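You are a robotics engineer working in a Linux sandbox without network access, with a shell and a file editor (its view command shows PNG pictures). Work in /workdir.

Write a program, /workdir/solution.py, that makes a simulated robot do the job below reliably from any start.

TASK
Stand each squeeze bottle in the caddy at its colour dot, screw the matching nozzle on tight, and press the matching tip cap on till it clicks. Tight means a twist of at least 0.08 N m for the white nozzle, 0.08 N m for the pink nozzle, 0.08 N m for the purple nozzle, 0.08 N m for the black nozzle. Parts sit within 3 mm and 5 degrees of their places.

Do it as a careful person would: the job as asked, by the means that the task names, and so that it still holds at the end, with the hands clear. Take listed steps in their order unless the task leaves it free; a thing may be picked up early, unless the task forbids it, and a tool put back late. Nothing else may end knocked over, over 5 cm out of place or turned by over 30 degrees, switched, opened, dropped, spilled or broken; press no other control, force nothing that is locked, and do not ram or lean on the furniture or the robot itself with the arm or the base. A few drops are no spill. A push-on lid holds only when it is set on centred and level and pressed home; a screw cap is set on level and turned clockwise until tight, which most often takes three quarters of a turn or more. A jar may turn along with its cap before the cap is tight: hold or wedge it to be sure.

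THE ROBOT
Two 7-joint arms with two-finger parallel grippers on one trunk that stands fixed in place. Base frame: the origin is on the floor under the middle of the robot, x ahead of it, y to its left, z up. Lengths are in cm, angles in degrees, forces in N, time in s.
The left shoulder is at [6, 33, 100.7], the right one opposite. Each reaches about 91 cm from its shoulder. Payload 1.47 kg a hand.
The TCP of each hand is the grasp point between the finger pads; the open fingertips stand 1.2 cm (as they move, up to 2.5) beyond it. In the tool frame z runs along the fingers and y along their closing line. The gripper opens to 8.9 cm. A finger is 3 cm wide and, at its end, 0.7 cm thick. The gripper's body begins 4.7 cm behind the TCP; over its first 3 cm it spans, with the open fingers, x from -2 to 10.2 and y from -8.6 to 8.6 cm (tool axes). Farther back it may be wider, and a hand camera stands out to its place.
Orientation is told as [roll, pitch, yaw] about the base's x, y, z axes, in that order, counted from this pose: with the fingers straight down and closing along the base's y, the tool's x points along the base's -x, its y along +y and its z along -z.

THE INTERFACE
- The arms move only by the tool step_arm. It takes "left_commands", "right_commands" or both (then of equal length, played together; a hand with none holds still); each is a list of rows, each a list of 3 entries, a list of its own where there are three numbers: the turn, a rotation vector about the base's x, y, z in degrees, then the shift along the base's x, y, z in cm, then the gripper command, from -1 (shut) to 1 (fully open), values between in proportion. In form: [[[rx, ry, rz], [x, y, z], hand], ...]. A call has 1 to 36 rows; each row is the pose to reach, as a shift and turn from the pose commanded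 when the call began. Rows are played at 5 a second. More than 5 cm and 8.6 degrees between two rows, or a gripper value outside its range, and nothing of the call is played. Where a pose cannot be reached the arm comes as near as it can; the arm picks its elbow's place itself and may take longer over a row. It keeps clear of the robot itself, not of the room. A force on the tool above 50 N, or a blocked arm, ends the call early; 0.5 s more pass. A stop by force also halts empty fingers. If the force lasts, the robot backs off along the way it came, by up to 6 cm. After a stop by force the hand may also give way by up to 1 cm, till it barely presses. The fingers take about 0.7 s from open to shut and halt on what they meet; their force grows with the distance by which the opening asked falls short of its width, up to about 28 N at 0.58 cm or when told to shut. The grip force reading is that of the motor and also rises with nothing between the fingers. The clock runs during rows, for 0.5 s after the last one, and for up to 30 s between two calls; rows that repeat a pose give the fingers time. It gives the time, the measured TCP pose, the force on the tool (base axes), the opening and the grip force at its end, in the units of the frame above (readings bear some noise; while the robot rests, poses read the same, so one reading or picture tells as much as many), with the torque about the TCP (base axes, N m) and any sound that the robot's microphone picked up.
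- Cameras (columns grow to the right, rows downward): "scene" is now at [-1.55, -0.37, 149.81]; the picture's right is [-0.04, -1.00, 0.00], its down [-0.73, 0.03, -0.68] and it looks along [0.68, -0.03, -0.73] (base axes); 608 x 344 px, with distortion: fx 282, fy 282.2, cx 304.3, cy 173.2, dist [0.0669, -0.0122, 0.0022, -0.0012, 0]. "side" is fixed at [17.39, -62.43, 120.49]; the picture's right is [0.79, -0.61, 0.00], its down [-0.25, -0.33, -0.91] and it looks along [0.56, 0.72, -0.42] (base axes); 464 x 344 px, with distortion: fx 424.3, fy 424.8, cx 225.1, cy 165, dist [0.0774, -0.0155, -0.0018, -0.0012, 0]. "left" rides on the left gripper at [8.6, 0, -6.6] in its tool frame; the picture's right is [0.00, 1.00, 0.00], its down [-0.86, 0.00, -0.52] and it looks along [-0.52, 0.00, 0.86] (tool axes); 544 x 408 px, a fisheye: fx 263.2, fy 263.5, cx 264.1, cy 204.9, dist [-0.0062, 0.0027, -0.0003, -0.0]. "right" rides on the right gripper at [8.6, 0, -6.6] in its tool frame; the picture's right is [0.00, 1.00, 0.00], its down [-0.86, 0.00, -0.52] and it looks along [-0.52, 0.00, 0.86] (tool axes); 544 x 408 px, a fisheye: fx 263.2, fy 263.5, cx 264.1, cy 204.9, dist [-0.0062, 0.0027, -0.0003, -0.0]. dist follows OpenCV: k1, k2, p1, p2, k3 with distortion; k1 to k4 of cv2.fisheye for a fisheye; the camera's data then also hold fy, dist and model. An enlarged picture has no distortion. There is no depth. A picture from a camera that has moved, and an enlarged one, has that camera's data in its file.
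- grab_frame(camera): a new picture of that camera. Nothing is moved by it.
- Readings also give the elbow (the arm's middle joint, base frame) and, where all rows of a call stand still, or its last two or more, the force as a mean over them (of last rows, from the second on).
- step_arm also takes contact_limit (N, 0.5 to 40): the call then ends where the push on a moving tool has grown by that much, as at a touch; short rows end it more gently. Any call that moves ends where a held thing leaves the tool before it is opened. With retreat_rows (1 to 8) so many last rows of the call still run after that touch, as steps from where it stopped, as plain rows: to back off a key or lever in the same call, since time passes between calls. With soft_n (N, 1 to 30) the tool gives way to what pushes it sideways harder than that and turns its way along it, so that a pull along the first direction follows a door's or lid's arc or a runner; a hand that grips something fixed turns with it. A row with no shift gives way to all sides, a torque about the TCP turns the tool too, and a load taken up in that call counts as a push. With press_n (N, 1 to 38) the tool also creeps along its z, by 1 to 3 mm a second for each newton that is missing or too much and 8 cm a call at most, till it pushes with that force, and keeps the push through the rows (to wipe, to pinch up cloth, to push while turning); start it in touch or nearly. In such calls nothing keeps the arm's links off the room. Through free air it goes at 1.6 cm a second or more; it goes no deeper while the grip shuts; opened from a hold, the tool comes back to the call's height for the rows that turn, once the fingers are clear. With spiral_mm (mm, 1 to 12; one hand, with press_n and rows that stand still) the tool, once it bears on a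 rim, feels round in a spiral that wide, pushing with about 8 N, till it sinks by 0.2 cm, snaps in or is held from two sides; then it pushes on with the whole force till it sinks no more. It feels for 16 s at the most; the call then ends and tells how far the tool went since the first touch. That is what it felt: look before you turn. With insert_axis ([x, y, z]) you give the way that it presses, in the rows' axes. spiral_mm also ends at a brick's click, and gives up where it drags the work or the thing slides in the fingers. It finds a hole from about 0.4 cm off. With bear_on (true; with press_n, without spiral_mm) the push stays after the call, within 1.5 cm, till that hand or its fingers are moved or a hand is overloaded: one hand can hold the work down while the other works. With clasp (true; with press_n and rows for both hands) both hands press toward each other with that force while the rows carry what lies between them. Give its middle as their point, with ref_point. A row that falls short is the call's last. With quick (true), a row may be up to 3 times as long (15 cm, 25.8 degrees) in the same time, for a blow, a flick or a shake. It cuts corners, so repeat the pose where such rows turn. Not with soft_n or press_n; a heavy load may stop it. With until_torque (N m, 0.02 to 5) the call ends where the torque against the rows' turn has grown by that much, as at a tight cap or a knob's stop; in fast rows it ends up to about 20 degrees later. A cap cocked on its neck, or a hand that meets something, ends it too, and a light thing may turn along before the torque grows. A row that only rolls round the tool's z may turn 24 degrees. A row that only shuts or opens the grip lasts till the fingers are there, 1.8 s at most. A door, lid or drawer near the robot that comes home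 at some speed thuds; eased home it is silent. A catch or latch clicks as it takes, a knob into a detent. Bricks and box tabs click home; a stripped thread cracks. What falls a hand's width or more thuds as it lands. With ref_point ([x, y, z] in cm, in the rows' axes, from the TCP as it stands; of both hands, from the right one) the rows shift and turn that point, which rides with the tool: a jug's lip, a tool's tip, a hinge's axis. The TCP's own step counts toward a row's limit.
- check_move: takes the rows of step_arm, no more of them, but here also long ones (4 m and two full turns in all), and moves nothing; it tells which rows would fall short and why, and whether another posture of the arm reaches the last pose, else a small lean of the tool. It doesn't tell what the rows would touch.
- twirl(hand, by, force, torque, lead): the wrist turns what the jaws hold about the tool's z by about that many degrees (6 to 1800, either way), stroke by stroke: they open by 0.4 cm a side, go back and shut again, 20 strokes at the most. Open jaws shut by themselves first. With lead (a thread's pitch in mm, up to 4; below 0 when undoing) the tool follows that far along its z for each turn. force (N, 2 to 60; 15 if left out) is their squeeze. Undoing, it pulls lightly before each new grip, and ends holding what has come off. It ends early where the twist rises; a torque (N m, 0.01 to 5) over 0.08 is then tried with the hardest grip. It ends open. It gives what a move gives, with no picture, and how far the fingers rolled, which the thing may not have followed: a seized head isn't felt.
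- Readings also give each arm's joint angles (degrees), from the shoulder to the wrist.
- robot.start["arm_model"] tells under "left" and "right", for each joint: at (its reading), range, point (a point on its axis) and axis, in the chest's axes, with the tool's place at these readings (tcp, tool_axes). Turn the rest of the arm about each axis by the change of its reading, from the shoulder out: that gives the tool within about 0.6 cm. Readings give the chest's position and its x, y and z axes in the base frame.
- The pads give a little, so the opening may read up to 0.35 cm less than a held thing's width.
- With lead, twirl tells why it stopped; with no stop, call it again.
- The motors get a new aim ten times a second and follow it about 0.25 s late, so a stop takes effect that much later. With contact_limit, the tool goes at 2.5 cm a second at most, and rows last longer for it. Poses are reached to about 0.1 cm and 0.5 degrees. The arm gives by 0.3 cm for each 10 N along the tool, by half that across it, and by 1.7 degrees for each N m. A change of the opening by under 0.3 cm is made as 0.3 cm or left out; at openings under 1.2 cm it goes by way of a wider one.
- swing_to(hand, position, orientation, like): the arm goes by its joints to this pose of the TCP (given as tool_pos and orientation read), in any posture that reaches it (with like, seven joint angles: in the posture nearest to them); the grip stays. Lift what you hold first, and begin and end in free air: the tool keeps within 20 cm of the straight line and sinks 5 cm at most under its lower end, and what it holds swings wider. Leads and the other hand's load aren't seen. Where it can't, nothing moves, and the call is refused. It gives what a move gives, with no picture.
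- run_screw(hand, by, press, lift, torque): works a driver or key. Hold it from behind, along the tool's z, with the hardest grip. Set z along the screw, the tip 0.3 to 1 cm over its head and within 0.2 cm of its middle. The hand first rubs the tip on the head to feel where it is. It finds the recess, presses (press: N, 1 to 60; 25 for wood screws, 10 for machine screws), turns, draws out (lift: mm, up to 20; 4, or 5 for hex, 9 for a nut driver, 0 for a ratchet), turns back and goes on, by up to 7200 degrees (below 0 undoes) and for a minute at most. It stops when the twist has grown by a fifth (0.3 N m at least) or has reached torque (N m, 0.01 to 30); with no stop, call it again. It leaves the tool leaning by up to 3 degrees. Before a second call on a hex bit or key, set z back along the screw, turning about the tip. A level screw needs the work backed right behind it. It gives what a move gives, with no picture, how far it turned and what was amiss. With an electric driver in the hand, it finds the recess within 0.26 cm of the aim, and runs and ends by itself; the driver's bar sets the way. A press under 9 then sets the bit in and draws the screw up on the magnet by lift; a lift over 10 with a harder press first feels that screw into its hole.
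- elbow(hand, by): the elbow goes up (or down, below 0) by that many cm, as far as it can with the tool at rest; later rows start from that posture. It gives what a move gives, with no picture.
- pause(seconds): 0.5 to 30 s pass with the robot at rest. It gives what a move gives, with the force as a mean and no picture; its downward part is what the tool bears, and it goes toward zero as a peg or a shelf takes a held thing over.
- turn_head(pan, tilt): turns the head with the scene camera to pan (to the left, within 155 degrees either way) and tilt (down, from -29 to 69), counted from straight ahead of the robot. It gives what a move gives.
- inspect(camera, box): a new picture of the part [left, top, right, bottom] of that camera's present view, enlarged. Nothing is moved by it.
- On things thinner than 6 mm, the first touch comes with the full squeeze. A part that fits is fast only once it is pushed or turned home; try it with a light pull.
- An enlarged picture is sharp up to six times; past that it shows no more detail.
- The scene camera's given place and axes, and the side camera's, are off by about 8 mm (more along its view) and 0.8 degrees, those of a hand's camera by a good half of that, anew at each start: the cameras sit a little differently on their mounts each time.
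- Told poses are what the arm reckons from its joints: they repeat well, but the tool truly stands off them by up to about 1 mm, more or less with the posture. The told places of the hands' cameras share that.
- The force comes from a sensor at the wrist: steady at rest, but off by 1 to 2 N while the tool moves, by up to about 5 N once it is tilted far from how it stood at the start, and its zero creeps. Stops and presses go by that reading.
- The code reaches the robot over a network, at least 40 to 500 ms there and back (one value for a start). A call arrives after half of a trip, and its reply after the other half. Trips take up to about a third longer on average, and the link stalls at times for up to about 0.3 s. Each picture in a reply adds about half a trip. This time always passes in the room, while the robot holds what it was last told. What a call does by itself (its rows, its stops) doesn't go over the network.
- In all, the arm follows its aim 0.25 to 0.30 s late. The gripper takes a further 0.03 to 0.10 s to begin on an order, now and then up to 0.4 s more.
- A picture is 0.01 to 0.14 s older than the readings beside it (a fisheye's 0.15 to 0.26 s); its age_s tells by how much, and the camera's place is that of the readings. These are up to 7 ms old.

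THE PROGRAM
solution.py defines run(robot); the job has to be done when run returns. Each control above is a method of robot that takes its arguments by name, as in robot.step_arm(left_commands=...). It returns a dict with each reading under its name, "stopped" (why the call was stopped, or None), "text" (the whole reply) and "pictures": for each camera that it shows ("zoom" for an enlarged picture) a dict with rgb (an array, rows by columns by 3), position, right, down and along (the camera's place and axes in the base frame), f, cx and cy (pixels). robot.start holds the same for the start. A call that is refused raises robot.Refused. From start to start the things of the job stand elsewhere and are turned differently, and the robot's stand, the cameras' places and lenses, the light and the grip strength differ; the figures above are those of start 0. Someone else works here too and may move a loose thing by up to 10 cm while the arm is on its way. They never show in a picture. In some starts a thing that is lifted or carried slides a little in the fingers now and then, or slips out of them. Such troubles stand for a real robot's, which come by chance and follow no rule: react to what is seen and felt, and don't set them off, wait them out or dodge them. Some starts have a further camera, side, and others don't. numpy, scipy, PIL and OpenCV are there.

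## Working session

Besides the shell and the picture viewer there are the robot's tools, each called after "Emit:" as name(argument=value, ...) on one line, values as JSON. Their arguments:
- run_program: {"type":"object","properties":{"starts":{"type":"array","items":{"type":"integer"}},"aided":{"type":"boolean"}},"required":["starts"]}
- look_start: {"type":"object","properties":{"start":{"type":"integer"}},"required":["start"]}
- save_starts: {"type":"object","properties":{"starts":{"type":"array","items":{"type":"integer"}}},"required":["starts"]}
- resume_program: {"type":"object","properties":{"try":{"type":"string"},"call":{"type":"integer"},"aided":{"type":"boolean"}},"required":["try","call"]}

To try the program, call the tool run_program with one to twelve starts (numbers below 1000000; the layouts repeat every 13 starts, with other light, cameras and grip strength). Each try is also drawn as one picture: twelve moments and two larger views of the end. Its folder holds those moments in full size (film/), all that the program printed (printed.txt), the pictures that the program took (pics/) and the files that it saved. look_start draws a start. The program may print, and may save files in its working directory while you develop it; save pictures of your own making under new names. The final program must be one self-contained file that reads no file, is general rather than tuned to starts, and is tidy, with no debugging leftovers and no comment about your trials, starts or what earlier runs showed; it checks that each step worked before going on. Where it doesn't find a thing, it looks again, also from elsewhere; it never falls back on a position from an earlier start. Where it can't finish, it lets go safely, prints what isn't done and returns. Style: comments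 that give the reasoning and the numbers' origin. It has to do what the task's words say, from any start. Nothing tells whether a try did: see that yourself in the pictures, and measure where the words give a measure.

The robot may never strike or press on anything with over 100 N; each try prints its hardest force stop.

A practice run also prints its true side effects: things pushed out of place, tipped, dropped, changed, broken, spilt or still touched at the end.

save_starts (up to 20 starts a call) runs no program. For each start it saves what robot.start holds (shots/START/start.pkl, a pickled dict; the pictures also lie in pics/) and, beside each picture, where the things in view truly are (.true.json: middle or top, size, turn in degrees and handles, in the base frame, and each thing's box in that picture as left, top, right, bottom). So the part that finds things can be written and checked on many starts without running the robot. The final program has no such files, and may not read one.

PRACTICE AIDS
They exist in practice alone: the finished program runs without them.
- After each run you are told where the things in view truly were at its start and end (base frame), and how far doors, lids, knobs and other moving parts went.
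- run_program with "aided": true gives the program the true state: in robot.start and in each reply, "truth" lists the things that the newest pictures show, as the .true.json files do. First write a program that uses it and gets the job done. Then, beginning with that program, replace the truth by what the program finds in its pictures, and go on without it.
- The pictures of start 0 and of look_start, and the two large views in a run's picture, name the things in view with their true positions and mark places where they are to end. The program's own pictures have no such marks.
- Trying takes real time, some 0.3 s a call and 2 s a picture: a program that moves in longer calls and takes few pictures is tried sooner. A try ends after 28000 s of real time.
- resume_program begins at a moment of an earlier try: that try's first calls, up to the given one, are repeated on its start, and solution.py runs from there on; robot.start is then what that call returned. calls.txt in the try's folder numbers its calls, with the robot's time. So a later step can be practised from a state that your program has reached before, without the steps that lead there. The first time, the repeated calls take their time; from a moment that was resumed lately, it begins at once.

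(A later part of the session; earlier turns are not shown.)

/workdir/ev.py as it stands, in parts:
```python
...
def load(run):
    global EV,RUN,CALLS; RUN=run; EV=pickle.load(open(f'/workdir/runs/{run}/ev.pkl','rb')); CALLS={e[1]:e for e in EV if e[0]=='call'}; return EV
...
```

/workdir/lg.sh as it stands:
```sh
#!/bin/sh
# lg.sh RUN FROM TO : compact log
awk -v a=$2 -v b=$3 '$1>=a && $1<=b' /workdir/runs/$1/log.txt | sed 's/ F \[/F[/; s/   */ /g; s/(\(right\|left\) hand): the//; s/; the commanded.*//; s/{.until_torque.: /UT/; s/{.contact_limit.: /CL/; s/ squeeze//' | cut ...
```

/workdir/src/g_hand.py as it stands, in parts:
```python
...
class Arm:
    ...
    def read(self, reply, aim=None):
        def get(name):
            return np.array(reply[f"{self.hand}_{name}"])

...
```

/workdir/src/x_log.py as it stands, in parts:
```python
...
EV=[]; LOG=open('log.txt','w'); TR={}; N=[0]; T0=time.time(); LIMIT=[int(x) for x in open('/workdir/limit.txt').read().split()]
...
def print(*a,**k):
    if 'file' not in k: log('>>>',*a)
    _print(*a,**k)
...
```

```bash
cd /workdir && for x in "017_start102 305 316" "017_start111 388 400" "017_start100 424 431"; do ./lg.sh $x 120 | grep -v 'rec '; echo; done
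```

```text
 305 469s st l 1 [76.74 1.06 84.13] w 2.55F[2.3 2.2 0.1] Mz 0.41 
 306 470s st l 1 [76.66 0.83 84.15] w 3.37F[ 0.16 0.56 -0.11] Mz -0.06 
 307 472s st l 6 [76.7 0.91 90.19] w 3.37F[-0.17 0.26 -0.07] Mz -0.05 
 308 fit locate nozzle 0.66 moved 0.09 0.0 purple nozzle err [ 0.05 0.06 -0.04] tilt 0.0/0 yaw 32.8
 308 >>> purple nozzle: turned by 911 degrees, to a twist of 0.47 N m
 308 == survey 0
 309 474s sw l 0 [ 60.42 4.91 101.74] w 3.37F[-0.3 0.3 0.1] Mz -0.03 dq 1 
 310 475s sw l 0 [ 53.48 6.59 106.65] w 3.37F[-0.1 0.2 0. ] Mz -0.01 dq 17 
 311 476s sw l 0 [ 53.5 6.57 106.63] w 3.37F[-0.2 0.2 -0.2] Mz -0.02 dq 17 
 312 478s sw l 0 [ 53.5 6.57 106.63] w 3.37F[-0.1 0.1 -0.1] Mz -0.02 dq 17 
 313 479s sw l 0 [ 53.5 6.57 106.63] w 3.37F[ 0. 0.3 -0.1] Mz -0.03 dq 17 
 313 >>> trouble: the left arm finds no clear way
 313 == let_go
 313 == survey 9
 314 480s sw l 0 [ 53.51 15.67 106.67] w 3.37F[-0.2 0.1 -0.1] Mz -0.02 dq 0 
 315 481s st l 3 [ 53.51 15.64 106.65] w 3.37F[-0.04 0.1 -0.1 ] Mz -0.01 
 316 482s st l 1 [ 53.51 15.64 106.66] w 8.88F[-0.05 0.11 -0.1 ] Mz -0.02 

 388 700s st r 24 [79.33 -6.34 84.22] w 2.52F[ 0.7 -0.4 2.1] Mz 0.24 UT0.2} 
 389 702s st r 1 [79.33 -6.34 84.1 ] w 3.33F[ 1.16 -0.02 0.47] Mz -0.04 
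 390 704s st r 6 [79.31 -6.37 90.12] w 3.35F[ 1.25 -0.04 -0.01] Mz -0.02 
 391 fit locate nozzle 0.69 moved 0.03 0.0 purple nozzle err [ 0.09 -0.02 0.01] tilt 0.0/0 yaw 4.0
 391 >>> purple nozzle: turned by 908 degrees, to a twist of 0.28 N m
 391 == survey 0
 392 706s sw r 0 [74.65 -5.78 93.15] w 3.33F[ 1.6 0. -0.1] Mz -0.03 dq 1 
 393 708s sw r 0 [ 55.81 -3.73 105.21] w 3.33F[0.7 0.2 0.1] Mz -0.05 dq 1 
 394 709s sw r 0 [ 53.53 -3.45 106.61] w 3.35F[ 1.2 -0.1 0.1] Mz -0.02 dq 23 
 395 715s sw r 0 [ 53.55 -3.47 106.59] w 3.33F[ 0.8 -0.1 0. ] Mz -0.02 dq 23 
 396 720s sw r 0 [ 53.55 -3.47 106.59] w 3.33F[1. 0.1 0. ] Mz -0.02 dq 23 
 397 725s sw r 0 [ 53.55 -3.47 106.59] w 3.33F[ 0.9 0. -0.1] Mz -0.01 dq 23 
 397 >>> trouble: the right arm finds no clear way
 397 == let_go
 397 == survey 9
 398 730s sw r 0 [ 53.53 5.53 106.62] w 3.33F[0.8 0.2 0.5] Mz -0.02 dq 1 
 399 732s st r 3 [ 53.52 5.52 106.62] w 3.35F[0.74 0.04 0.12] Mz -0.02 
 400 733s st r 1 [ 53.53 5.52 106.62] w 8.89F[0.72 0.05 0.15] Mz -0.01 

 424 >>> trouble: no black nozzle is in sight
 424 == let_go
 424 == survey 0
 425 692s sw l 0 [ 53.45 4.46 106.67] w 8.86F[-0.1 -0.2 0.7] Mz 0.01 dq 5 
 426 693s sw l 0 [ 53.49 6.75 106.67] w 8.86F[-0.1 0.2 -0.1] Mz -0.01 dq 16 
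 427 694s sw l 0 [ 53.49 6.76 106.67] w 8.86F[0. 0.3 0. ] Mz -0.01 dq 16 
 428 696s sw l 0 [ 53.49 6.76 106.66] w 8.86F[-0.2 0.1 0. ] Mz -0.01 dq 16 
 429 697s sw l 0 [ 53.49 6.76 106.66] w 8.86F[-0.2 0.3 -0.1] Mz -0.02 dq 16 
 429 >>> trouble: the left arm finds no clear way
 429 == let_go
 429 == survey 9
 430 698s sw l 0 [ 53.45 15.78 106.67] w 8.86F[-0.1 0.6 0.4] Mz -0.03 dq 1 
 431 699s st l 3 [ 53.48 15.76 106.69] w 8.86F[-0.1 0.14 0.48] Mz -0.01 
```

```bash
cd /workdir && ./lg.sh 017_start104 196 250 110 | grep -v 'rec ' | sed 's/\["stopped in row/[stop/; s/ the torque.*//'; for r in runs/017*; do echo -n "$r $(grep -c 'until_torque' $r/log.txt) $(grep 'until_torque' $r/log.txt | grep -c stopped); "; done
```

```text
 196 fit review_grip nozzle 0.59 moved 0.13 1.9 white nozzle err [ 0.06 -0.13 -0.13] tilt 1.9/0 yaw -44.1
 197 fit locate bottle 0.81 moved 0.04 0.0 white bottle err [ 0.11 -0.13 0.08] tilt 0.0/0 yaw 0.0
 198 279s st r 8 [79.27 8.89 88.98] w 2.52F[-0.46 0.01 -0.53] Mz 0.01 
 199 fit review_grip nozzle 0.59 moved 0.11 1.7 white nozzle err [ 0.01 -0.06 -0.1 ] tilt 1.7/2 yaw -44.2
 200 fit locate bottle 0.78 moved 0.08 0.0 white bottle err [ 0.14 -0.13 0.01] tilt 0.0/0 yaw 0.1
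 201 281s st r 5 [79.22 8.98 85.78] w 2.52F[-0.63 -0.04 -0.55] Mz 0.01 
 202 284s st r 13 [79.25 8.93 84.73] w 2.52F[-0.8 -0.1 0.1] Mz 0.04 CL3.5} [stop 12  force on the t
 203 285s st r 1 [79.25 8.94 84.72] w 3.31F[-0.79 -0.17 -0.34] Mz 0.05 
 204 287s st r 5 [79.25 8.94 88.95] w 3.31F[-0.61 -0.1 -0.36] Mz 0.02 
 205 289s st r 8 [72.07 7.94 93.37] w 3.31F[-0.68 -0.25 -0.58] Mz 0.04 
 206 fit locate nozzle 0.50 moved 0.03 0.0 white nozzle err [ 0.13 -0.05 0.07] tilt 0.0/0 yaw -44.3
 206 >>> white nozzle: in place
 206 == screw white
 207 291s st r 1 [72.08 7.94 93.36] w 3.31F[-0.59 -0.11 -0.59] Mz 0.04 
 208 292s sw r 0 [74.87 7.94 92. ] w 3.31F[-0.5 -0.3 -0.8] Mz 0.03 dq 2 
 209 294s sw r 0 [76.32 7.95 91.27] w 3.31F[-0.6 -0.3 -1. ] Mz 0.02 dq 3 
 210 295s sw r 0 [77.65 7.99 90.69] w 3.31F[-0.2 -0.3 -1.5] Mz 0.06 dq 3 
 211 296s sw r 0 [79.12 8. 90. ] w 3.31F[-0.3 -0.8 -1.1] Mz 0.08 dq 3 
 212 298s st r 3 [79.11 8. 89.96] w 3.31F[-0.12 -0.49 -1.44] Mz 0.07 
 213 fit locate nozzle 0.60 moved 0.05 0.0 white nozzle err [0.11 0. 0.06] tilt 0.0/0 yaw -44.3
 214 299s st r 3 [79.09 8.03 89.97] w 3.31F[-0.08 -0.5 -1.41] Mz 0.08 
 215 303s st r 18 [79.05 8. 83.94] w 3.31F[-0.05 -0.68 -1.32] Mz 0.08 CL3.5} 
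 216 304s st r 1 [79.04 8.01 83.96] w 2.57F[-0.11 -0.58 -1.1 ] Mz 0.08 
 217 306s st r 12 [78.67 8.31 83.97] w 2.57F[-0.7 -0.3 -1.2] Mz 0.03 UT0.2} ['stopped in row 6  torque grew by
 218 307s st r 1 [78.68 8.29 83.97] w 3.36F[-0.37 -0.44 -1.15] Mz 0.06 
 219 309s st r 3 [79.01 8.04 83.92] w 3.36F[ 0.1 -0.5 -1.3] Mz 0.09 
 220 310s st r 1 [79.05 8.12 83.95] w 2.57F[ 0. -0.73 -1.06] Mz 0.1 
 221 311s st r 1 [79.01 8.04 83.96] w 2.57F[0.7 0. 0.7] Mz 0.09 
 222 312s st r 1 [79.02 8.05 83.95] w 2.57F[0.6 0.2 0.4] Mz 0.08 
 223 313s st r 1 [78.95 8.13 83.93] w 2.57F[ 1.5 -0.1 0.8] Mz 0.08 
 224 314s st r 1 [78.94 8.13 83.93] w 2.57F[ 0.2 -0.4 1.7] Mz 0.08 
 225 314s st r 1 [78.91 8.14 83.93] w 2.57F[1.3 0.7 1.5] Mz 0.08 
 226 315s st r 1 [78.93 8.14 83.96] w 2.57F[2. 0.1 1.6] Mz 0.08 
 227 316s st r 1 [78.89 8.18 83.96] w 2.57F[ 0.6 -0.8 1.9] Mz 0.08 
 228 317s st r 1 [78.82 8.25 83.93] w 2.57F[ 0.4 -0.2 2. ] Mz 0.07 
 229 318s st r 1 [78.77 8.24 83.94] w 2.57F[1.6 0.4 2.1] Mz 0.1 
 230 319s st r 1 [78.78 8.24 83.94] w 2.57F[2.1 0.1 1.7] Mz 0.09 
 231 320s st r 1 [78.75 8.29 83.92] w 2.57F[1.5 0.3 1.6] Mz 0.09 
 232 322s st r 1 [78.77 8.26 83.91] w 3.36F[-0.17 -0.37 -0.81] Mz 0.07 
 233 323s st r 3 [79.02 8.04 84.05] w 3.36F[ 0.2 -0.6 -1. ] Mz 0.1 
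 234 324s st r 1 [79.01 8.01 84.05] w 2.57F[-0.05 -0.47 -1.32] Mz 0.1 
 235 326s st r 12 [78.68 8.36 84.03] w 2.57F[-1.2 -1.5 -0.8] Mz 0.08 UT0.2} ['stopped in row 6  torque grew by
 236 327s st r 1 [78.7 8.3 84.06] w 3.36F[-0.47 -0.49 -1.08] Mz 0.06 
 237 329s st r 4 [79.02 8.03 83.92] w 3.36F[-0.1 -0.4 -1.3] Mz 0.06 
 238 331s st r 1 [79.02 8.1 83.96] w 2.52F[ 0.28 -0.21 -0.66] Mz 0.07 
 239 332s st r 1 [79.03 8.06 83.96] w 2.52F[1.7 1.8 1.1] Mz 0.08 
 240 333s st r 1 [79. 8.07 83.96] w 2.52F[1.5 1.8 0.9] Mz 0.09 
 241 334s st r 1 [78.96 8.09 83.96] w 2.52F[1.3 2.2 0.8] Mz 0.1 
 242 334s st r 1 [78.95 8.12 83.96] w 2.52F[0.3 0.7 1.5] Mz 0.07 
 243 335s st r 1 [78.91 8.12 83.96] w 2.52F[1.4 2.2 0.6] Mz 0.1 
 244 336s st r 1 [78.9 8.13 83.96] w 2.52F[2. 1.6 0.7] Mz 0.09 
 245 337s st r 1 [78.88 8.15 83.96] w 2.52F[1.5 1.1 1.3] Mz 0.06 
 246 338s st r 1 [78.88 8.18 83.96] w 2.52F[ 2.6 1.1 -0.1] Mz 0.09 
 247 339s st r 1 [78.85 8.22 83.96] w 2.52F[1.8 1.3 1. ] Mz 0.08 
 248 340s st r 1 [78.81 8.24 83.96] w 2.52F[1.9 1.6 0.6] Mz 0.06 
 249 341s st r 1 [78.78 8.33 83.98] w 2.52F[1.7 0.8 0.4] Mz 0.04 
 250 342s st r 1 [78.58 8.27 83.83] w 3.43F[ 0.09 -0.11 -0.74] Mz 0.04 
runs/017_start100 26 0; runs/017_start101 52 3; runs/017_start102 52 4; runs/017_start103 54 26; runs/017_start104 58 21; runs/017_start105 52 1; runs/017_start106 52 1; runs/017_start107 52 0; runs/017_start108 51 14; runs/017_start109 39 3; runs/017_start110 0 0; runs/017_start111 52 1; 
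```

```bash
cd /workdir && cat > /tmp/a.py <<'E'
exec(open('/workdir/ev.py').read())
for run in sorted(glob.glob('runs/017*')):
    load(run[5:]); calls=[e for e in EV if e[0]=='call']; out=[]
    st=[e for e in EV if e[0]=='state' and e[2]=='screw']
    for s in st:
        end=min([e[1] for e in EV if e[0]=='state' and e[1]>s[1]]+[1e9]); tw=[]; gf=0
        for n in range(s[1]+1,int(min(end,max(CALLS)))):
            e=CALLS.get(n); nx=CALLS.get(n+1)
            if not e or not nx or e[2]!='step_arm' or nx[2]!='step_arm': continue
            for h in ('left','right'):
                if 2.3<e[4][h+'_grip_width']<2.7 and 3.2<nx[4][h+'_grip_width']<3.6:
                    foot=min((p[0][1][:3,3] for p in s[3]['built'].values() if p),key=lambda f:math.dist(f[:2],e[4][h+'_tool_pos'][:2]))
                    def t(r):
                        F=np.array(r.get(h+'_mean force',r[h+'_contact_force'])); return r[h+'_wrist_torque'][2]+np.cross(np.array(r[h+'_tool_pos'])-foot,F)[2]/100
                    tw.append((t(e[4])-t(nx[4]),'until_torque' in e[3],e[4]['stopped'] is not None)); gf=e[4][h+'_gripper_force']
        if len(tw)>2: out.append('max%.2f|'%max(x[0] for x in tw[:-2])+' '.join('%.2f%s'%(x[0],'s' if x[2] else '' if x[1] else 'q') for x in tw[-2:]))
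    print(run[-3:],'grip %.0f'%gf,' ; '.join(out))
E
OMP_NUM_THREADS=1 python /tmp/a.py
```

```text
100 grip 28 max0.05|0.02 0.19 ; max0.06|0.03 0.21
101 grip 28 max0.03|-0.01s 0.36q ; max0.04|0.01s 0.25q ; max0.05|-0.02s 0.34q ; max0.06|0.13 0.29q
102 grip 27 max0.03|0.01s 0.47q ; max0.05|-0.01s 0.25q ; max0.06|-0.02s 0.30q ; max0.05|0.03s 0.46q
103 grip 24 max0.08|0.04q -0.01s ; max0.06|-0.02s 0.31q ; max0.05|0.04s 0.18q ; max0.05|0.01s 0.22q ; max0.06|0.00s 0.26q
104 grip 27 max0.10|-0.05s 0.04q ; max0.08|0.10q 0.24q ; max0.04|-0.01s 0.42q ; max0.04|0.00s 0.32q ; max0.04|0.03s 0.31q
105 grip 28 max0.04|-0.01 0.19 ; max0.04|0.15 0.24q ; max0.04|-0.00s 0.29q ; max0.02|0.17 0.23q
106 grip 28 max0.10|0.17q 0.21q ; max0.07|0.09 0.21q ; max0.03|-0.03 0.24 ; max0.10|0.17q 0.30q
107 grip 28 max0.04|0.03 0.20 ; max0.03|0.02 0.21 ; max0.02|0.01 0.33 ; max0.03|-0.00 0.35
108 grip 25 max0.04|0.12q 0.23q ; max0.03|0.00s 0.27q ; max0.04|-0.01s 0.36q ; max0.03|0.16q 0.21q
109 grip 28 max0.07|0.01s 0.35q ; max0.05|-0.02s 0.26q ; max0.05|0.02s 0.27q
110 grip 28 
111 grip 28 max0.03|-0.02s 0.33q ; max0.05|-0.03 0.28 ; max0.03|0.17 0.29q ; max0.07|0.03 0.19
```

```bash
cd /workdir && ./lg.sh 017_start109 72 126 150 | grep -v 'rec .*\(pink\|black\)'
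```

```text
 72 109s st r 1 [ 53.49 6.5 106.63] w 8.9F[0.52 0.45 0.17] Mz -0.05 
 73 fit find_caddy caddy 0.93 moved 0.10 0.1 bottle caddy err [0.1 0.08 0.08] tilt 0.0/0 yaw 0.5
 73 rec 73 bottle [67.88 -4.5 78.56] 0.75 white bottle err [ 0.14 -0.04 0. ] tilt 0.0/0 yaw 0.7
 73 rec 73 bottle [67.12 12.62 78.56] 0.15 bottle caddy err [-8.27 7.56 2.2 ] tilt 0.0/0 yaw 21.8
 73 == pick bottle white right
 74 113s st r 1 [ 53.49 6.5 106.63] w 5.09F[0.53 0.39 0.15] Mz -0.04 
 75 115s sw r 0 [62.31 -0.71 92.88] w 5.09F[0.8 0.3 0. ] Mz -0.06 dq 0 
 76 117s sw r 0 [66.83 -4.33 86.07] w 5.09F[0.5 0.6 0. ] Mz -0.11 dq 1 
 77 118s st r 3 [66.79 -4.31 86.09] w 5.09F[0.43 0.28 0.11] Mz -0.09 
 78 fit close_look bottle 0.77 moved 0.08 0.8 white bottle err [ 0.07 -0.07 0. ] tilt 0.0/0 yaw -0.1
 79 120s st r 3 [66.69 -4.35 86.06] w 5.09F[0.46 0.44 0.29] Mz -0.08 
 80 124s st r 17 [66.71 -4.35 80.03] w 5.09F[0.58 0.27 0.2 ] Mz -0.06 CL3.5} 
 81 126s st r 1 [66.71 -4.35 80.04] w 3.68F[0.51 0.35 0.26] Mz -0.08 
 82 128s st r 5 [66.71 -4.28 83.03] w 3.68F[ 0.4 0.42 -0.96] Mz -0.11 
 82 == place bottle white
 83 129s sw r 0 [67.61 9.64 86.22] w 0.0F[ 2.2 -1.1 -1.1] Mz 0.12 dq 7 ['stopped  held thing left the tool
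 83 >>> trouble: the bottle is no longer between the fingers
 83 == let_go
 83 == survey 9
 84 131s sw r 0 [62.85 11.54 93.09] w 0.0F[0.9 0.5 0.3] Mz -0.07 dq 1 
 85 133s sw r 0 [ 53.5 15.49 106.74] w 0.0F[0.7 0.4 0.3] Mz -0.04 dq 2 
 86 134s st r 3 [ 53.49 15.49 106.65] w 0.0F[0.53 0.41 0.1 ] Mz -0.05 
 87 136s st r 1 [ 53.49 15.49 106.65] w 8.9F[0.55 0.37 0.09] Mz -0.04 
 88 fit find_caddy caddy 0.87 moved 0.07 0.1 bottle caddy err [0.17 0.1 0.08] tilt 0.0/0 yaw 0.5
 88 rec 88 bottle [70.12 8.75 78.56] 0.76 white bottle err [0.29 0.09 0.05] tilt 90.0/90 yaw 2.1
 88 rec 88 bottle [ 76.12 -44.38 78.56] 0.20 purple bottle err [ -2.55 -47.11 -0.8 ] tilt 0.0/0 yaw -16.5
 88 rec 88 bottle [67.75 13.88 78.56] 0.28 white bottle err [0. 4.53 0.05] tilt 90.0/90 yaw 1.2
 88 rec 88 bottle [ 72.5 -42.25 78.56] 0.22 purple bottle err [ -4.25 -45.06 -0.8 ] tilt 0.0/0 yaw 14.7
 88 == pick bottle pink left
 88 == park
 89 141s sw r 0 [ 49.86 4.5 107.25] w 8.9F[0.4 0.1 0.5] Mz -0.03 dq 0 
 90 143s sw r 0 [ 42.73 -17.7 108.4 ] w 8.9F[0.6 0.6 0. ] Mz -0.05 dq 0 
 91 144s sw r 0 [ 32.93 -48.06 110.03] w 8.9F[0.6 0.2 0.6] Mz -0.02 dq 0 
 92 146s st r 3 [ 32.98 -47.97 110.02] w 8.9F[0.44 0.3 0.24] Mz -0.03 
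 93 148s sw l 0 [ 38.77 37.84 108.99] w 8.9F[-0.3 0. -0.3] Mz 0.01 dq 1 
 94 150s sw l 0 [ 53.27 12.58 106.44] w 8.9F[-0.2 -0.1 -0.6] Mz 0.01 dq 1 
 95 151s sw l 0 [ 59.09 2.53 105.4 ] w 8.9F[-0.5 -0.1 -0.4] Mz 0.0 dq 2 
 96 152s sw l 0 [ 60.5 0.02 105.2 ] w 8.9F[-0.8 0.1 -0.7] Mz -0.01 dq 3 
 97 154s st l 3 [ 60.5 0.04 105.19] w 8.9F[-0.76 0. -0.75] Mz -0.02 
 98 155s st l 1 [ 60.5 0.04 105.18] w 8.9F[-0.75 0.01 -0.75] Mz 0.0 
 99 156s st l 3 [ 60.5 0.04 105.18] w 8.9F[-0.79 -0.01 -0.72] Mz 0.01 
 102 158s st l 1 [ 60.5 0.04 105.18] w 4.99F[-0.76 -0.03 -0.72] Mz 0.02 
 103 160s st l 3 [ 60.5 0.04 105.18] w 4.99F[-0.79 -0.02 -0.74] Mz 0.01 
 105 161s st l 1 [ 60.5 0.04 105.18] w 1.47F[-0.81 0.01 -0.74] Mz -0.01 
 106 163s st l 3 [ 60.5 0.04 105.18] w 1.47F[-0.79 -0.03 -0.75] Mz 0.01 
 107 fit calibrate finger 0.65 moved 0.71 0.0 
 107 fit calibrate finger 0.76 moved 0.01 0.4 
 107 fit calibrate finger 0.76 moved 0.00 0.0 
 108 165s st l 1 [ 60.5 0.04 105.18] w 5.09F[-0.83 -0.02 -0.74] Mz 0.0 
 109 167s sw l 0 [70.47 16.02 93.6 ] w 5.09F[-0.9 -0.3 -0.4] Mz -0.02 dq 2 
 110 168s sw l 0 [76.67 26.08 86.25] w 5.09F[-0.6 -0.2 -0.4] Mz -0.04 dq 2 
 111 170s st l 3 [76.73 26.09 86.24] w 5.09F[-0.44 -0.44 -0.5 ] Mz 0.0 
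 112 fit close_look bottle 0.37 moved 0.51 9.4 pink bottle err [0.02 0.04 0. ] tilt 0.0/0 yaw -11.8
 113 172s st l 4 [76.32 25.77 86.25] w 5.09F[-0.64 -0.3 -0.27] Mz -0.03 
 114 176s st l 18 [76.35 25.76 80.28] w 5.09F[-0.51 -0.19 -0.18] Mz -0.02 CL3.5} 
 115 178s st l 1 [76.34 25.75 80.29] w 4.19F[-0.74 -0.22 -0.09] Mz -0.02 
 116 179s st l 1 [76.35 25.75 80.29] w 5.12F[-0.61 -0.24 -0.13] Mz -0.04 
 117 180s st l 1 [76.35 25.75 80.29] w 5.12F[-0.58 -0.26 -0.15] Mz -0.03 
 118 182s st l 6 [76.29 25.76 86.25] w 5.12F[-0.74 -0.35 -0.06] Mz -0.03 
 118 >>> trouble: the jaws shut to 4.19 cm, which is not a bottle's width
 118 == let_go
 118 == survey -9
 119 184s sw l 0 [ 58.4 3.5 102.32] w 5.12F[-0.4 -0.3 -0.2] Mz 0.02 dq 0 
 120 186s sw l 0 [ 53.51 -2.5 106.62] w 5.12F[-0.4 -0.6 -0.1] Mz 0.05 dq 2 
 121 187s st l 3 [ 53.52 -2.52 106.62] w 5.12F[-0.56 -0.17 -0.33] Mz 0.03 
 122 189s st l 1 [ 53.51 -2.5 106.62] w 8.9F[-0.51 -0.1 -0.28] Mz 0.03 
 123 fit find_caddy caddy 0.89 moved 0.08 0.1 bottle caddy err [0.24 0.13 0.08] tilt 0.0/0 yaw 0.5
 123 rec 123 bottle [70.12 8. 78.56] 0.72 white bottle err [0.26 0.26 0.05] tilt 90.0/90 yaw 0.2
 123 rec 123 bottle [59.62 3. 78.56] 0.30 white bottle err [-10.79 -5.83 2. ] tilt 0.0/90 yaw -0.8
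 123 rec 123 bottle [67.75 12.5 78.56] 0.29 white bottle err [-3.05 3.05 2. ] tilt 0.0/90 yaw -37.3
 123 rec 123 bottle [ 76.25 -46.12 78.56] 0.20 purple bottle err [ -2.2 -47.03 -0.8 ] tilt 0.0/0 yaw -8.7
 123 == pick bottle black left
 124 192s st l 1 [ 53.52 -2.51 106.62] w 5.09F[-0.46 -0.04 -0.28] Mz 0.02 
 125 194s sw l 0 [55.82 9.01 98.2 ] w 5.09F[-0.8 -0.4 -0.3] Mz 0.0 dq 2 
 126 195s sw l 0 [58.91 25.05 86.2 ] w 5.09F[-0.4 -0.3 -0.1] Mz -0.02 dq 1 
```

```bash
cd /workdir && for x in "017_start102 85 96" "017_start100 290 301" "017_start100 510 524" "017_start106 740 756" "017_start103 188 201" "017_start101 36 47"; do ./lg.sh $x 125 | grep -v 'rec .* 0\.[0-5][0-9] \|==\|w 8.8\|w 8.9' | sed 's/F\[.*Mz [-0-9.]*//'; echo; done
```

```text
 85 121s st l 1 [74.55 24.21 80.25] w 3.74 
 86 122s st l 4 [74.6 24.18 83.23] w 0.0 ['stopped in row 4  held thing left the tool
 87 123s st l 1 [74.61 24.19 83.22] w 5.07 
 88 125s st l 5 [74.57 24.2 86.24] w 5.07 
 88 >>> trouble: the bottle is no longer between the fingers
 89 126s sw l 0 [66.93 21.08 93.65] w 5.07 dq 1 
 90 128s sw l 0 [61.13 18.74 99.18] w 5.07 dq 4 
 91 129s sw l 0 [ 53.49 15.59 106.71] w 5.07 dq 1 
 92 130s st l 3 [ 53.54 15.61 106.67] w 5.07 
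 94 fit find_caddy caddy 0.86 moved 0.11 0.2 bottle caddy err [0.3 0.03 0.08] tilt 0.0/0 yaw 0.1
 95 135s st l 1 [ 53.54 15.62 106.67] w 5.07 
 96 137s sw l 0 [55.97 7.16 98.5 ] w 5.07 dq 10 

 290 fit close_look nozzle 0.86 moved 0.21 0.2 black nozzle err [-0.01 0.06 -0.02] tilt 90.0/90 yaw 0.2
 291 471s st l 3 [60.83 7.88 82.85] w 3.92 
 292 475s st l 18 [60.77 7.94 76.82] w 3.92 CL3.5} 
 293 476s st l 1 [60.77 7.94 76.83] w 2.56 
 294 478s st l 5 [60.81 7.97 79.85] w 2.56 
 295 480s sw l 0 [63.43 7.13 80.65] w 0.0 dq 21 ['stopped  held thing left the tool
 295 >>> trouble: the nozzle is no longer between the fingers
 296 481s sw l 0 [56.47 13.15 98.92] w 0.0 dq 4 
 297 482s sw l 0 [ 53.46 15.79 106.64] w 0.0 dq 1 
 298 484s st l 3 [ 53.49 15.75 106.62] w 0.0 
 300 fit find_caddy caddy 0.80 moved 0.08 0.1 bottle caddy err [0.12 0.02 0.06] tilt 0.0/0 yaw -0.4

 510 819s st r 3 [60.05 1.76 82.69] w 2.66 
 511 fit close_look tip cap 0.83 moved 0.11 0.2 pink tip cap err [-0.02 -0. 0.05] tilt 90.0/90 yaw 0.1
 512 821s st r 3 [59.98 1.7 82.62] w 2.66 
 513 825s st r 17 [59.98 1.7 76.69] w 2.66 CL3.5} 
 514 826s st r 1 [59.99 1.71 76.74] w 1.22 
 515 828s st r 4 [59.94 1.72 79.63] w 1.22 
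 516 829s sw r 0 [61.63 2.81 81.13] w 1.22 dq 1 
 517 831s sw r 0 [62.48 3.46 81.93] w 0.0 dq 2 ['stopped  held thing left the tool
 517 >>> trouble: the tip cap is no longer between the fingers
 518 833s sw r 0 [ 53.5 -2.3 106.71] w 0.0 dq 1 
 519 834s st r 3 [ 53.5 -2.25 106.63] w 0.0 
 521 fit find_caddy caddy 0.81 moved 0.26 0.6 bottle caddy err [0.33 0.2 0.06] tilt 0.0/0 yaw 0.3
 523 839s st r 1 [ 53.5 -2.26 106.64] w 2.66 
 524 840s sw r 0 [ 55.28 -1.52 102.58] w 2.66 dq 3 

 740 1421s sw l 0 [56.61 20.65 82.64] w 2.67 dq 3 
 741 1422s st l 3 [56.62 20.64 82.69] w 2.67 
 742 fit close_look tip cap 0.71 moved 0.27 0.2 pink tip cap err [ 0.03 -0.03 -0.05] tilt 90.0/90 yaw 0.1
 743 1425s st l 3 [56.44 20.75 82.66] w 2.67 
 744 1429s st l 18 [56.45 20.78 76.65] w 2.67 CL3.5} 
 745 1431s st l 1 [56.45 20.79 76.66] w 0.0 
 746 1432s st l 1 [56.45 20.79 76.66] w 2.67 
 747 1433s st l 1 [56.45 20.79 76.66] w 2.67 
 748 1436s st l 6 [56.4 20.74 82.6 ] w 2.67 
 748 >>> trouble: the jaws shut to 0.00 cm, which is not a tip cap's width
 749 1438s sw l 0 [54.75 20.69 95.99] w 2.67 dq 0 
 750 1439s sw l 0 [ 53.54 20.64 106.71] w 2.67 dq 1 
 751 1440s st l 3 [ 53.53 20.64 106.65] w 2.67 
 753 fit find_caddy caddy 0.74 moved 0.08 0.3 bottle caddy err [ 0.37 -0.05 0.21] tilt 0.0/0 yaw 0.3
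 755 1446s st l 1 [ 53.53 20.64 106.65] w 2.65 
 756 1448s sw l 0 [60.36 16.83 90.64] w 2.65 dq 2 

 190 308s st l 1 [ 53.47 1.78 106.67] w 3.93 
 191 310s sw l 0 [61.76 8.06 92.3 ] w 3.93 dq 1 
 192 311s sw l 0 [67.27 12.24 82.78] w 3.93 dq 1 
 193 312s st l 3 [67.23 12.22 82.8 ] w 3.93 
 194 fit close_look nozzle 0.03 moved 0.20 0.0 black nozzle err [3.67 7.99 0.45] tilt 0.0/90 yaw -10.0
 194 >>> trouble: the purple nozzle is not where it was
 195 315s sw l 0 [61.79 11.63 92.34] w 3.93 dq 2 
 196 317s sw l 0 [ 54.87 10.85 104.31] w 3.93 dq 5 
 197 318s sw l 0 [ 53.51 10.77 106.67] w 3.93 dq 7 
 198 319s st l 3 [ 53.52 10.77 106.67] w 3.93 
 200 fit find_caddy caddy 0.70 moved 0.16 0.5 bottle caddy err [0.26 0.24 0.09] tilt 0.0/0 yaw 0.5

 36 59s st r 18 [69.89 -4.86 80.28] w 5.08 CL3.5} 
 37 60s st r 1 [69.89 -4.86 80.29] w 3.68 
 38 62s st r 4 [69.85 -4.84 83.21] w 3.68 
 39 64s sw r 0 [70.1 8.55 89.25] w 3.68 dq 1 
 40 65s st r 3 [70.09 8.55 89.32] w 3.68 
 41 fit review_grip bottle 0.78 moved 0.04 0.6 purple bottle err [ 0.08 -0.04 -0.07] tilt 0.6/0 yaw 0.2
 42 fit locate caddy 0.07 moved 0.46 0.6 bottle caddy err [-3.53 -4.48 0. ] tilt 0.0/0 yaw 0.5
 42 >>> trouble: the purple pocket is not seen in its place
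 43 68s sw r 0 [64.38 3.82 88.16] w 3.68 dq 1 
 44 70s sw r 0 [56.91 -2.45 86.69] w 3.68 dq 1 
 45 71s sw r 0 [54.97 -4.04 86.23] w 3.68 dq 0 
 46 73s st r 3 [54.98 -4.03 86.28] w 3.68 
 47 75s st r 5 [55.03 -4.09 81.75] w 3.68 
```

```bash
cd /workdir && cat > /tmp/a.py <<'E'
exec(open('/workdir/ev.py').read())
for run in sorted(glob.glob('runs/017*')):
    load(run[5:]); last={}
    for e in EV:
        if e[0]!='view': continue
        for t in e[6] or []:
            n=t['name']
            if not any(k in n for k in ('squeeze','nozzle','tip cap','caddy')): continue
            c=np.array(t['centre']); low=t['foot_top_z'][0]<74.3
            if low:
                if n in last and (math.dist(c,last[n][0])>0.45 or abs(t['tilt']-last[n][2])>10): print(run[-3:],last[n][1],'->',e[1],n,last[n][0],last[n][2],'->',c,t['tilt'],'d %.1f'%math.dist(c,last[n][0]))
                last[n]=(c,e[1],t['tilt'])
E
OMP_NUM_THREADS=1 python /tmp/a.py; grep -c . runs/017_start106/log.txt; grep -n 'close_look' runs/017*/log.txt | awk '{n=$0; if (match($0,/ 0\.[0-9][0-9] moved/)) {s=substr($0,RSTART+1,4); if (s+0<0.58) print n}}' | sed 's/   */ /g' | cut -c1-150
```

```text
100 290 -> 300 black nozzle [61.   8.  75.3] 90 -> [65.5 10.8 75. ] 121 d 5.3
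100 483 -> 501 pink tip cap [58.6 27.7 74.7] 90 -> [59.6  1.7 74.6] 90 d 26.0
100 511 -> 521 pink tip cap [59.6  1.7 74.6] 90 -> [64.1  2.2 74.6] 90 d 4.5
101 34 -> 41 bottle caddy [76.8 11.8 75.6] 0 -> [81.1 16.4 75.6] 0 d 6.3
101 34 -> 55 purple squeeze bottle [70.2 -4.8 77.8] 0 -> [55.  -4.4 77.8] 0 d 15.2
102 82 -> 94 pink squeeze bottle [75.1 24.2 77.8] 0 -> [77.2 24.5 77.8] 0 d 2.1
103 189 -> 194 purple nozzle [67.5 12.4 75.7] 0 -> [69.  21.9 75.7] 0 d 9.6
105 34 -> 106 black squeeze bottle [53.9 25.8 77.8] 0 -> [55.3 21.  77.8] 0 d 5.0
105 161 -> 233 black squeeze bottle [55.3 21.  77.8] 0 -> [55.4 18.  77.8] 0 d 3.0
105 282 -> 356 white squeeze bottle [56.7 -8.4 77.8] 0 -> [62.9 -7.4 77.8] 0 d 6.3
105 965 -> 984 white tip cap [59.1 28.5 74.7] 90 -> [60.1  3.  74.6] 90 d 25.5
106 742 -> 753 pink tip cap [56.  20.8 74.7] 90 -> [52.8 27.6 74.6] 90 d 7.5
109 78 -> 88 white squeeze bottle [67.6 -4.3 77.8] 0 -> [70.4  8.8 75.8] 90 d 13.5
109 78 -> 88 black nozzle [67.9 12.4 75.3] 90 -> [68.5 13.1 75.3] 90 d 0.9
109 208 -> 219 white squeeze bottle [70.4  8.8 75.8] 90 -> [70.7  8.2 75.8] 90 d 0.7
903
runs/017_start100/log.txt:242: 161 fit close_look bottle 0.09 moved 0.57 2.4 white squeeze bottle err [ -0.94 -16.19 -1.95] tilt 90.0/0 yaw -9.7
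runs/017_start100/log.txt:262: 171 fit close_look bottle 0.09 moved 0.09 2.7 white squeeze bottle err [ -0.56 -21.93 -1.95] tilt 90.0/0 yaw -13.6
runs/017_start101/log.txt:193: 138 fit close_look bottle 0.52 moved 0.48 13.4 black squeeze bottle err [-0.04 -0.02 0. ] tilt 0.0/0 yaw -0.1
runs/017_start101/log.txt:389: 310 fit close_look nozzle 0.52 moved 0.19 0.4 white nozzle err [-0.03 0.02 -0.02] tilt 90.0/90 yaw 0.7
runs/017_start102/log.txt:161: 131 fit close_look bottle 0.54 moved 0.32 6.7 pink squeeze bottle err [0.04 0.09 0. ] tilt 0.0/0 yaw -0.0
runs/017_start102/log.txt:206: 170 fit close_look bottle 0.53 moved 0.49 3.8 black squeeze bottle err [0.06 0.09 0. ] tilt 0.0/0 yaw -1.4
runs/017_start103/log.txt:222: 194 fit close_look nozzle 0.03 moved 0.20 0.0 black nozzle err [3.67 7.99 0.45] tilt 0.0/90 yaw -10.0
runs/017_start104/log.txt:157: 127 fit close_look bottle 0.26 moved 0.62 5.7 purple squeeze bottle err [-0.13 -1.4 -1.95] tilt 90.0/0 yaw -1.7
runs/017_start104/log.txt:173: 137 fit close_look bottle 0.28 moved 0.71 4.9 purple squeeze bottle err [-0.12 -1.24 -1.95] tilt 90.0/0 yaw 0.9
runs/017_start104/log.txt:193: 151 fit close_look bottle 0.57 moved 0.33 1.3 purple squeeze bottle err [ 0.09 -0.12 0. ] tilt 0.0/0 yaw 0.3
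runs/017_start105/log.txt:432: 362 fit close_look bottle 0.49 moved 0.51 10.2 pink squeeze bottle err [ 0.06 -0.01 0. ] tilt 0.0/0 yaw 0.2
runs/017_start106/log.txt:263: 235 fit close_look nozzle 0.57 moved 0.22 0.1 pink nozzle err [ 0.05 -0.07 -0.02] tilt 90.0/90 yaw -0.3
runs/017_start106/log.txt:482: 442 fit close_look nozzle 0.55 moved 0.23 0.3 black nozzle err [ 0.07 -0.11 -0.02] tilt 90.0/90 yaw -0.6
runs/017_start106/log.txt:580: 534 fit close_look nozzle 0.51 moved 0.30 0.1 white nozzle err [-0.05 0. -0.02] tilt 90.0/90 yaw -0.6
runs/017_start106/log.txt:823: 759 fit close_look tip cap 0.50 moved 0.40 1.1 white tip cap err [-0.05 -0.04 -0.05] tilt 90.0/90 yaw -0.6
runs/017_start107/log.txt:650: 593 fit close_look tip cap 0.54 moved 0.21 1.2 white tip cap err [ 0.02 0.04 -0.05] tilt 90.0/90 yaw -0.2
runs/017_start109/log.txt:139: 112 fit close_look bottle 0.37 moved 0.51 9.4 pink squeeze bottle err [0.02 0.04 0. ] tilt 0.0/0 yaw -11.8
runs/017_start109/log.txt:166: 128 fit close_look bottle 0.57 moved 0.18 7.2 black squeeze bottle err [0. 0.02 0. ] tilt 0.0/0 yaw -0.2
runs/017_start109/log.txt:202: 156 fit close_look bottle 0.54 moved 0.34 1.7 pink squeeze bottle err [0.05 0.04 0. ] tilt 0.0/0 yaw -0.6
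runs/017_start109/log.txt:279: 208 fit close_look nozzle 0.54 moved 0.15 0.7 black nozzle err [-0.02 0.09 -0.02] tilt 90.0/90 yaw -0.8
runs/017_start111/log.txt:123: 104 fit close_look bottle 0.51 moved 0.18 1.1 black squeeze bottle err [ 0.07 -0.07 0. ] tilt 0.0/0 yaw 0.7
```

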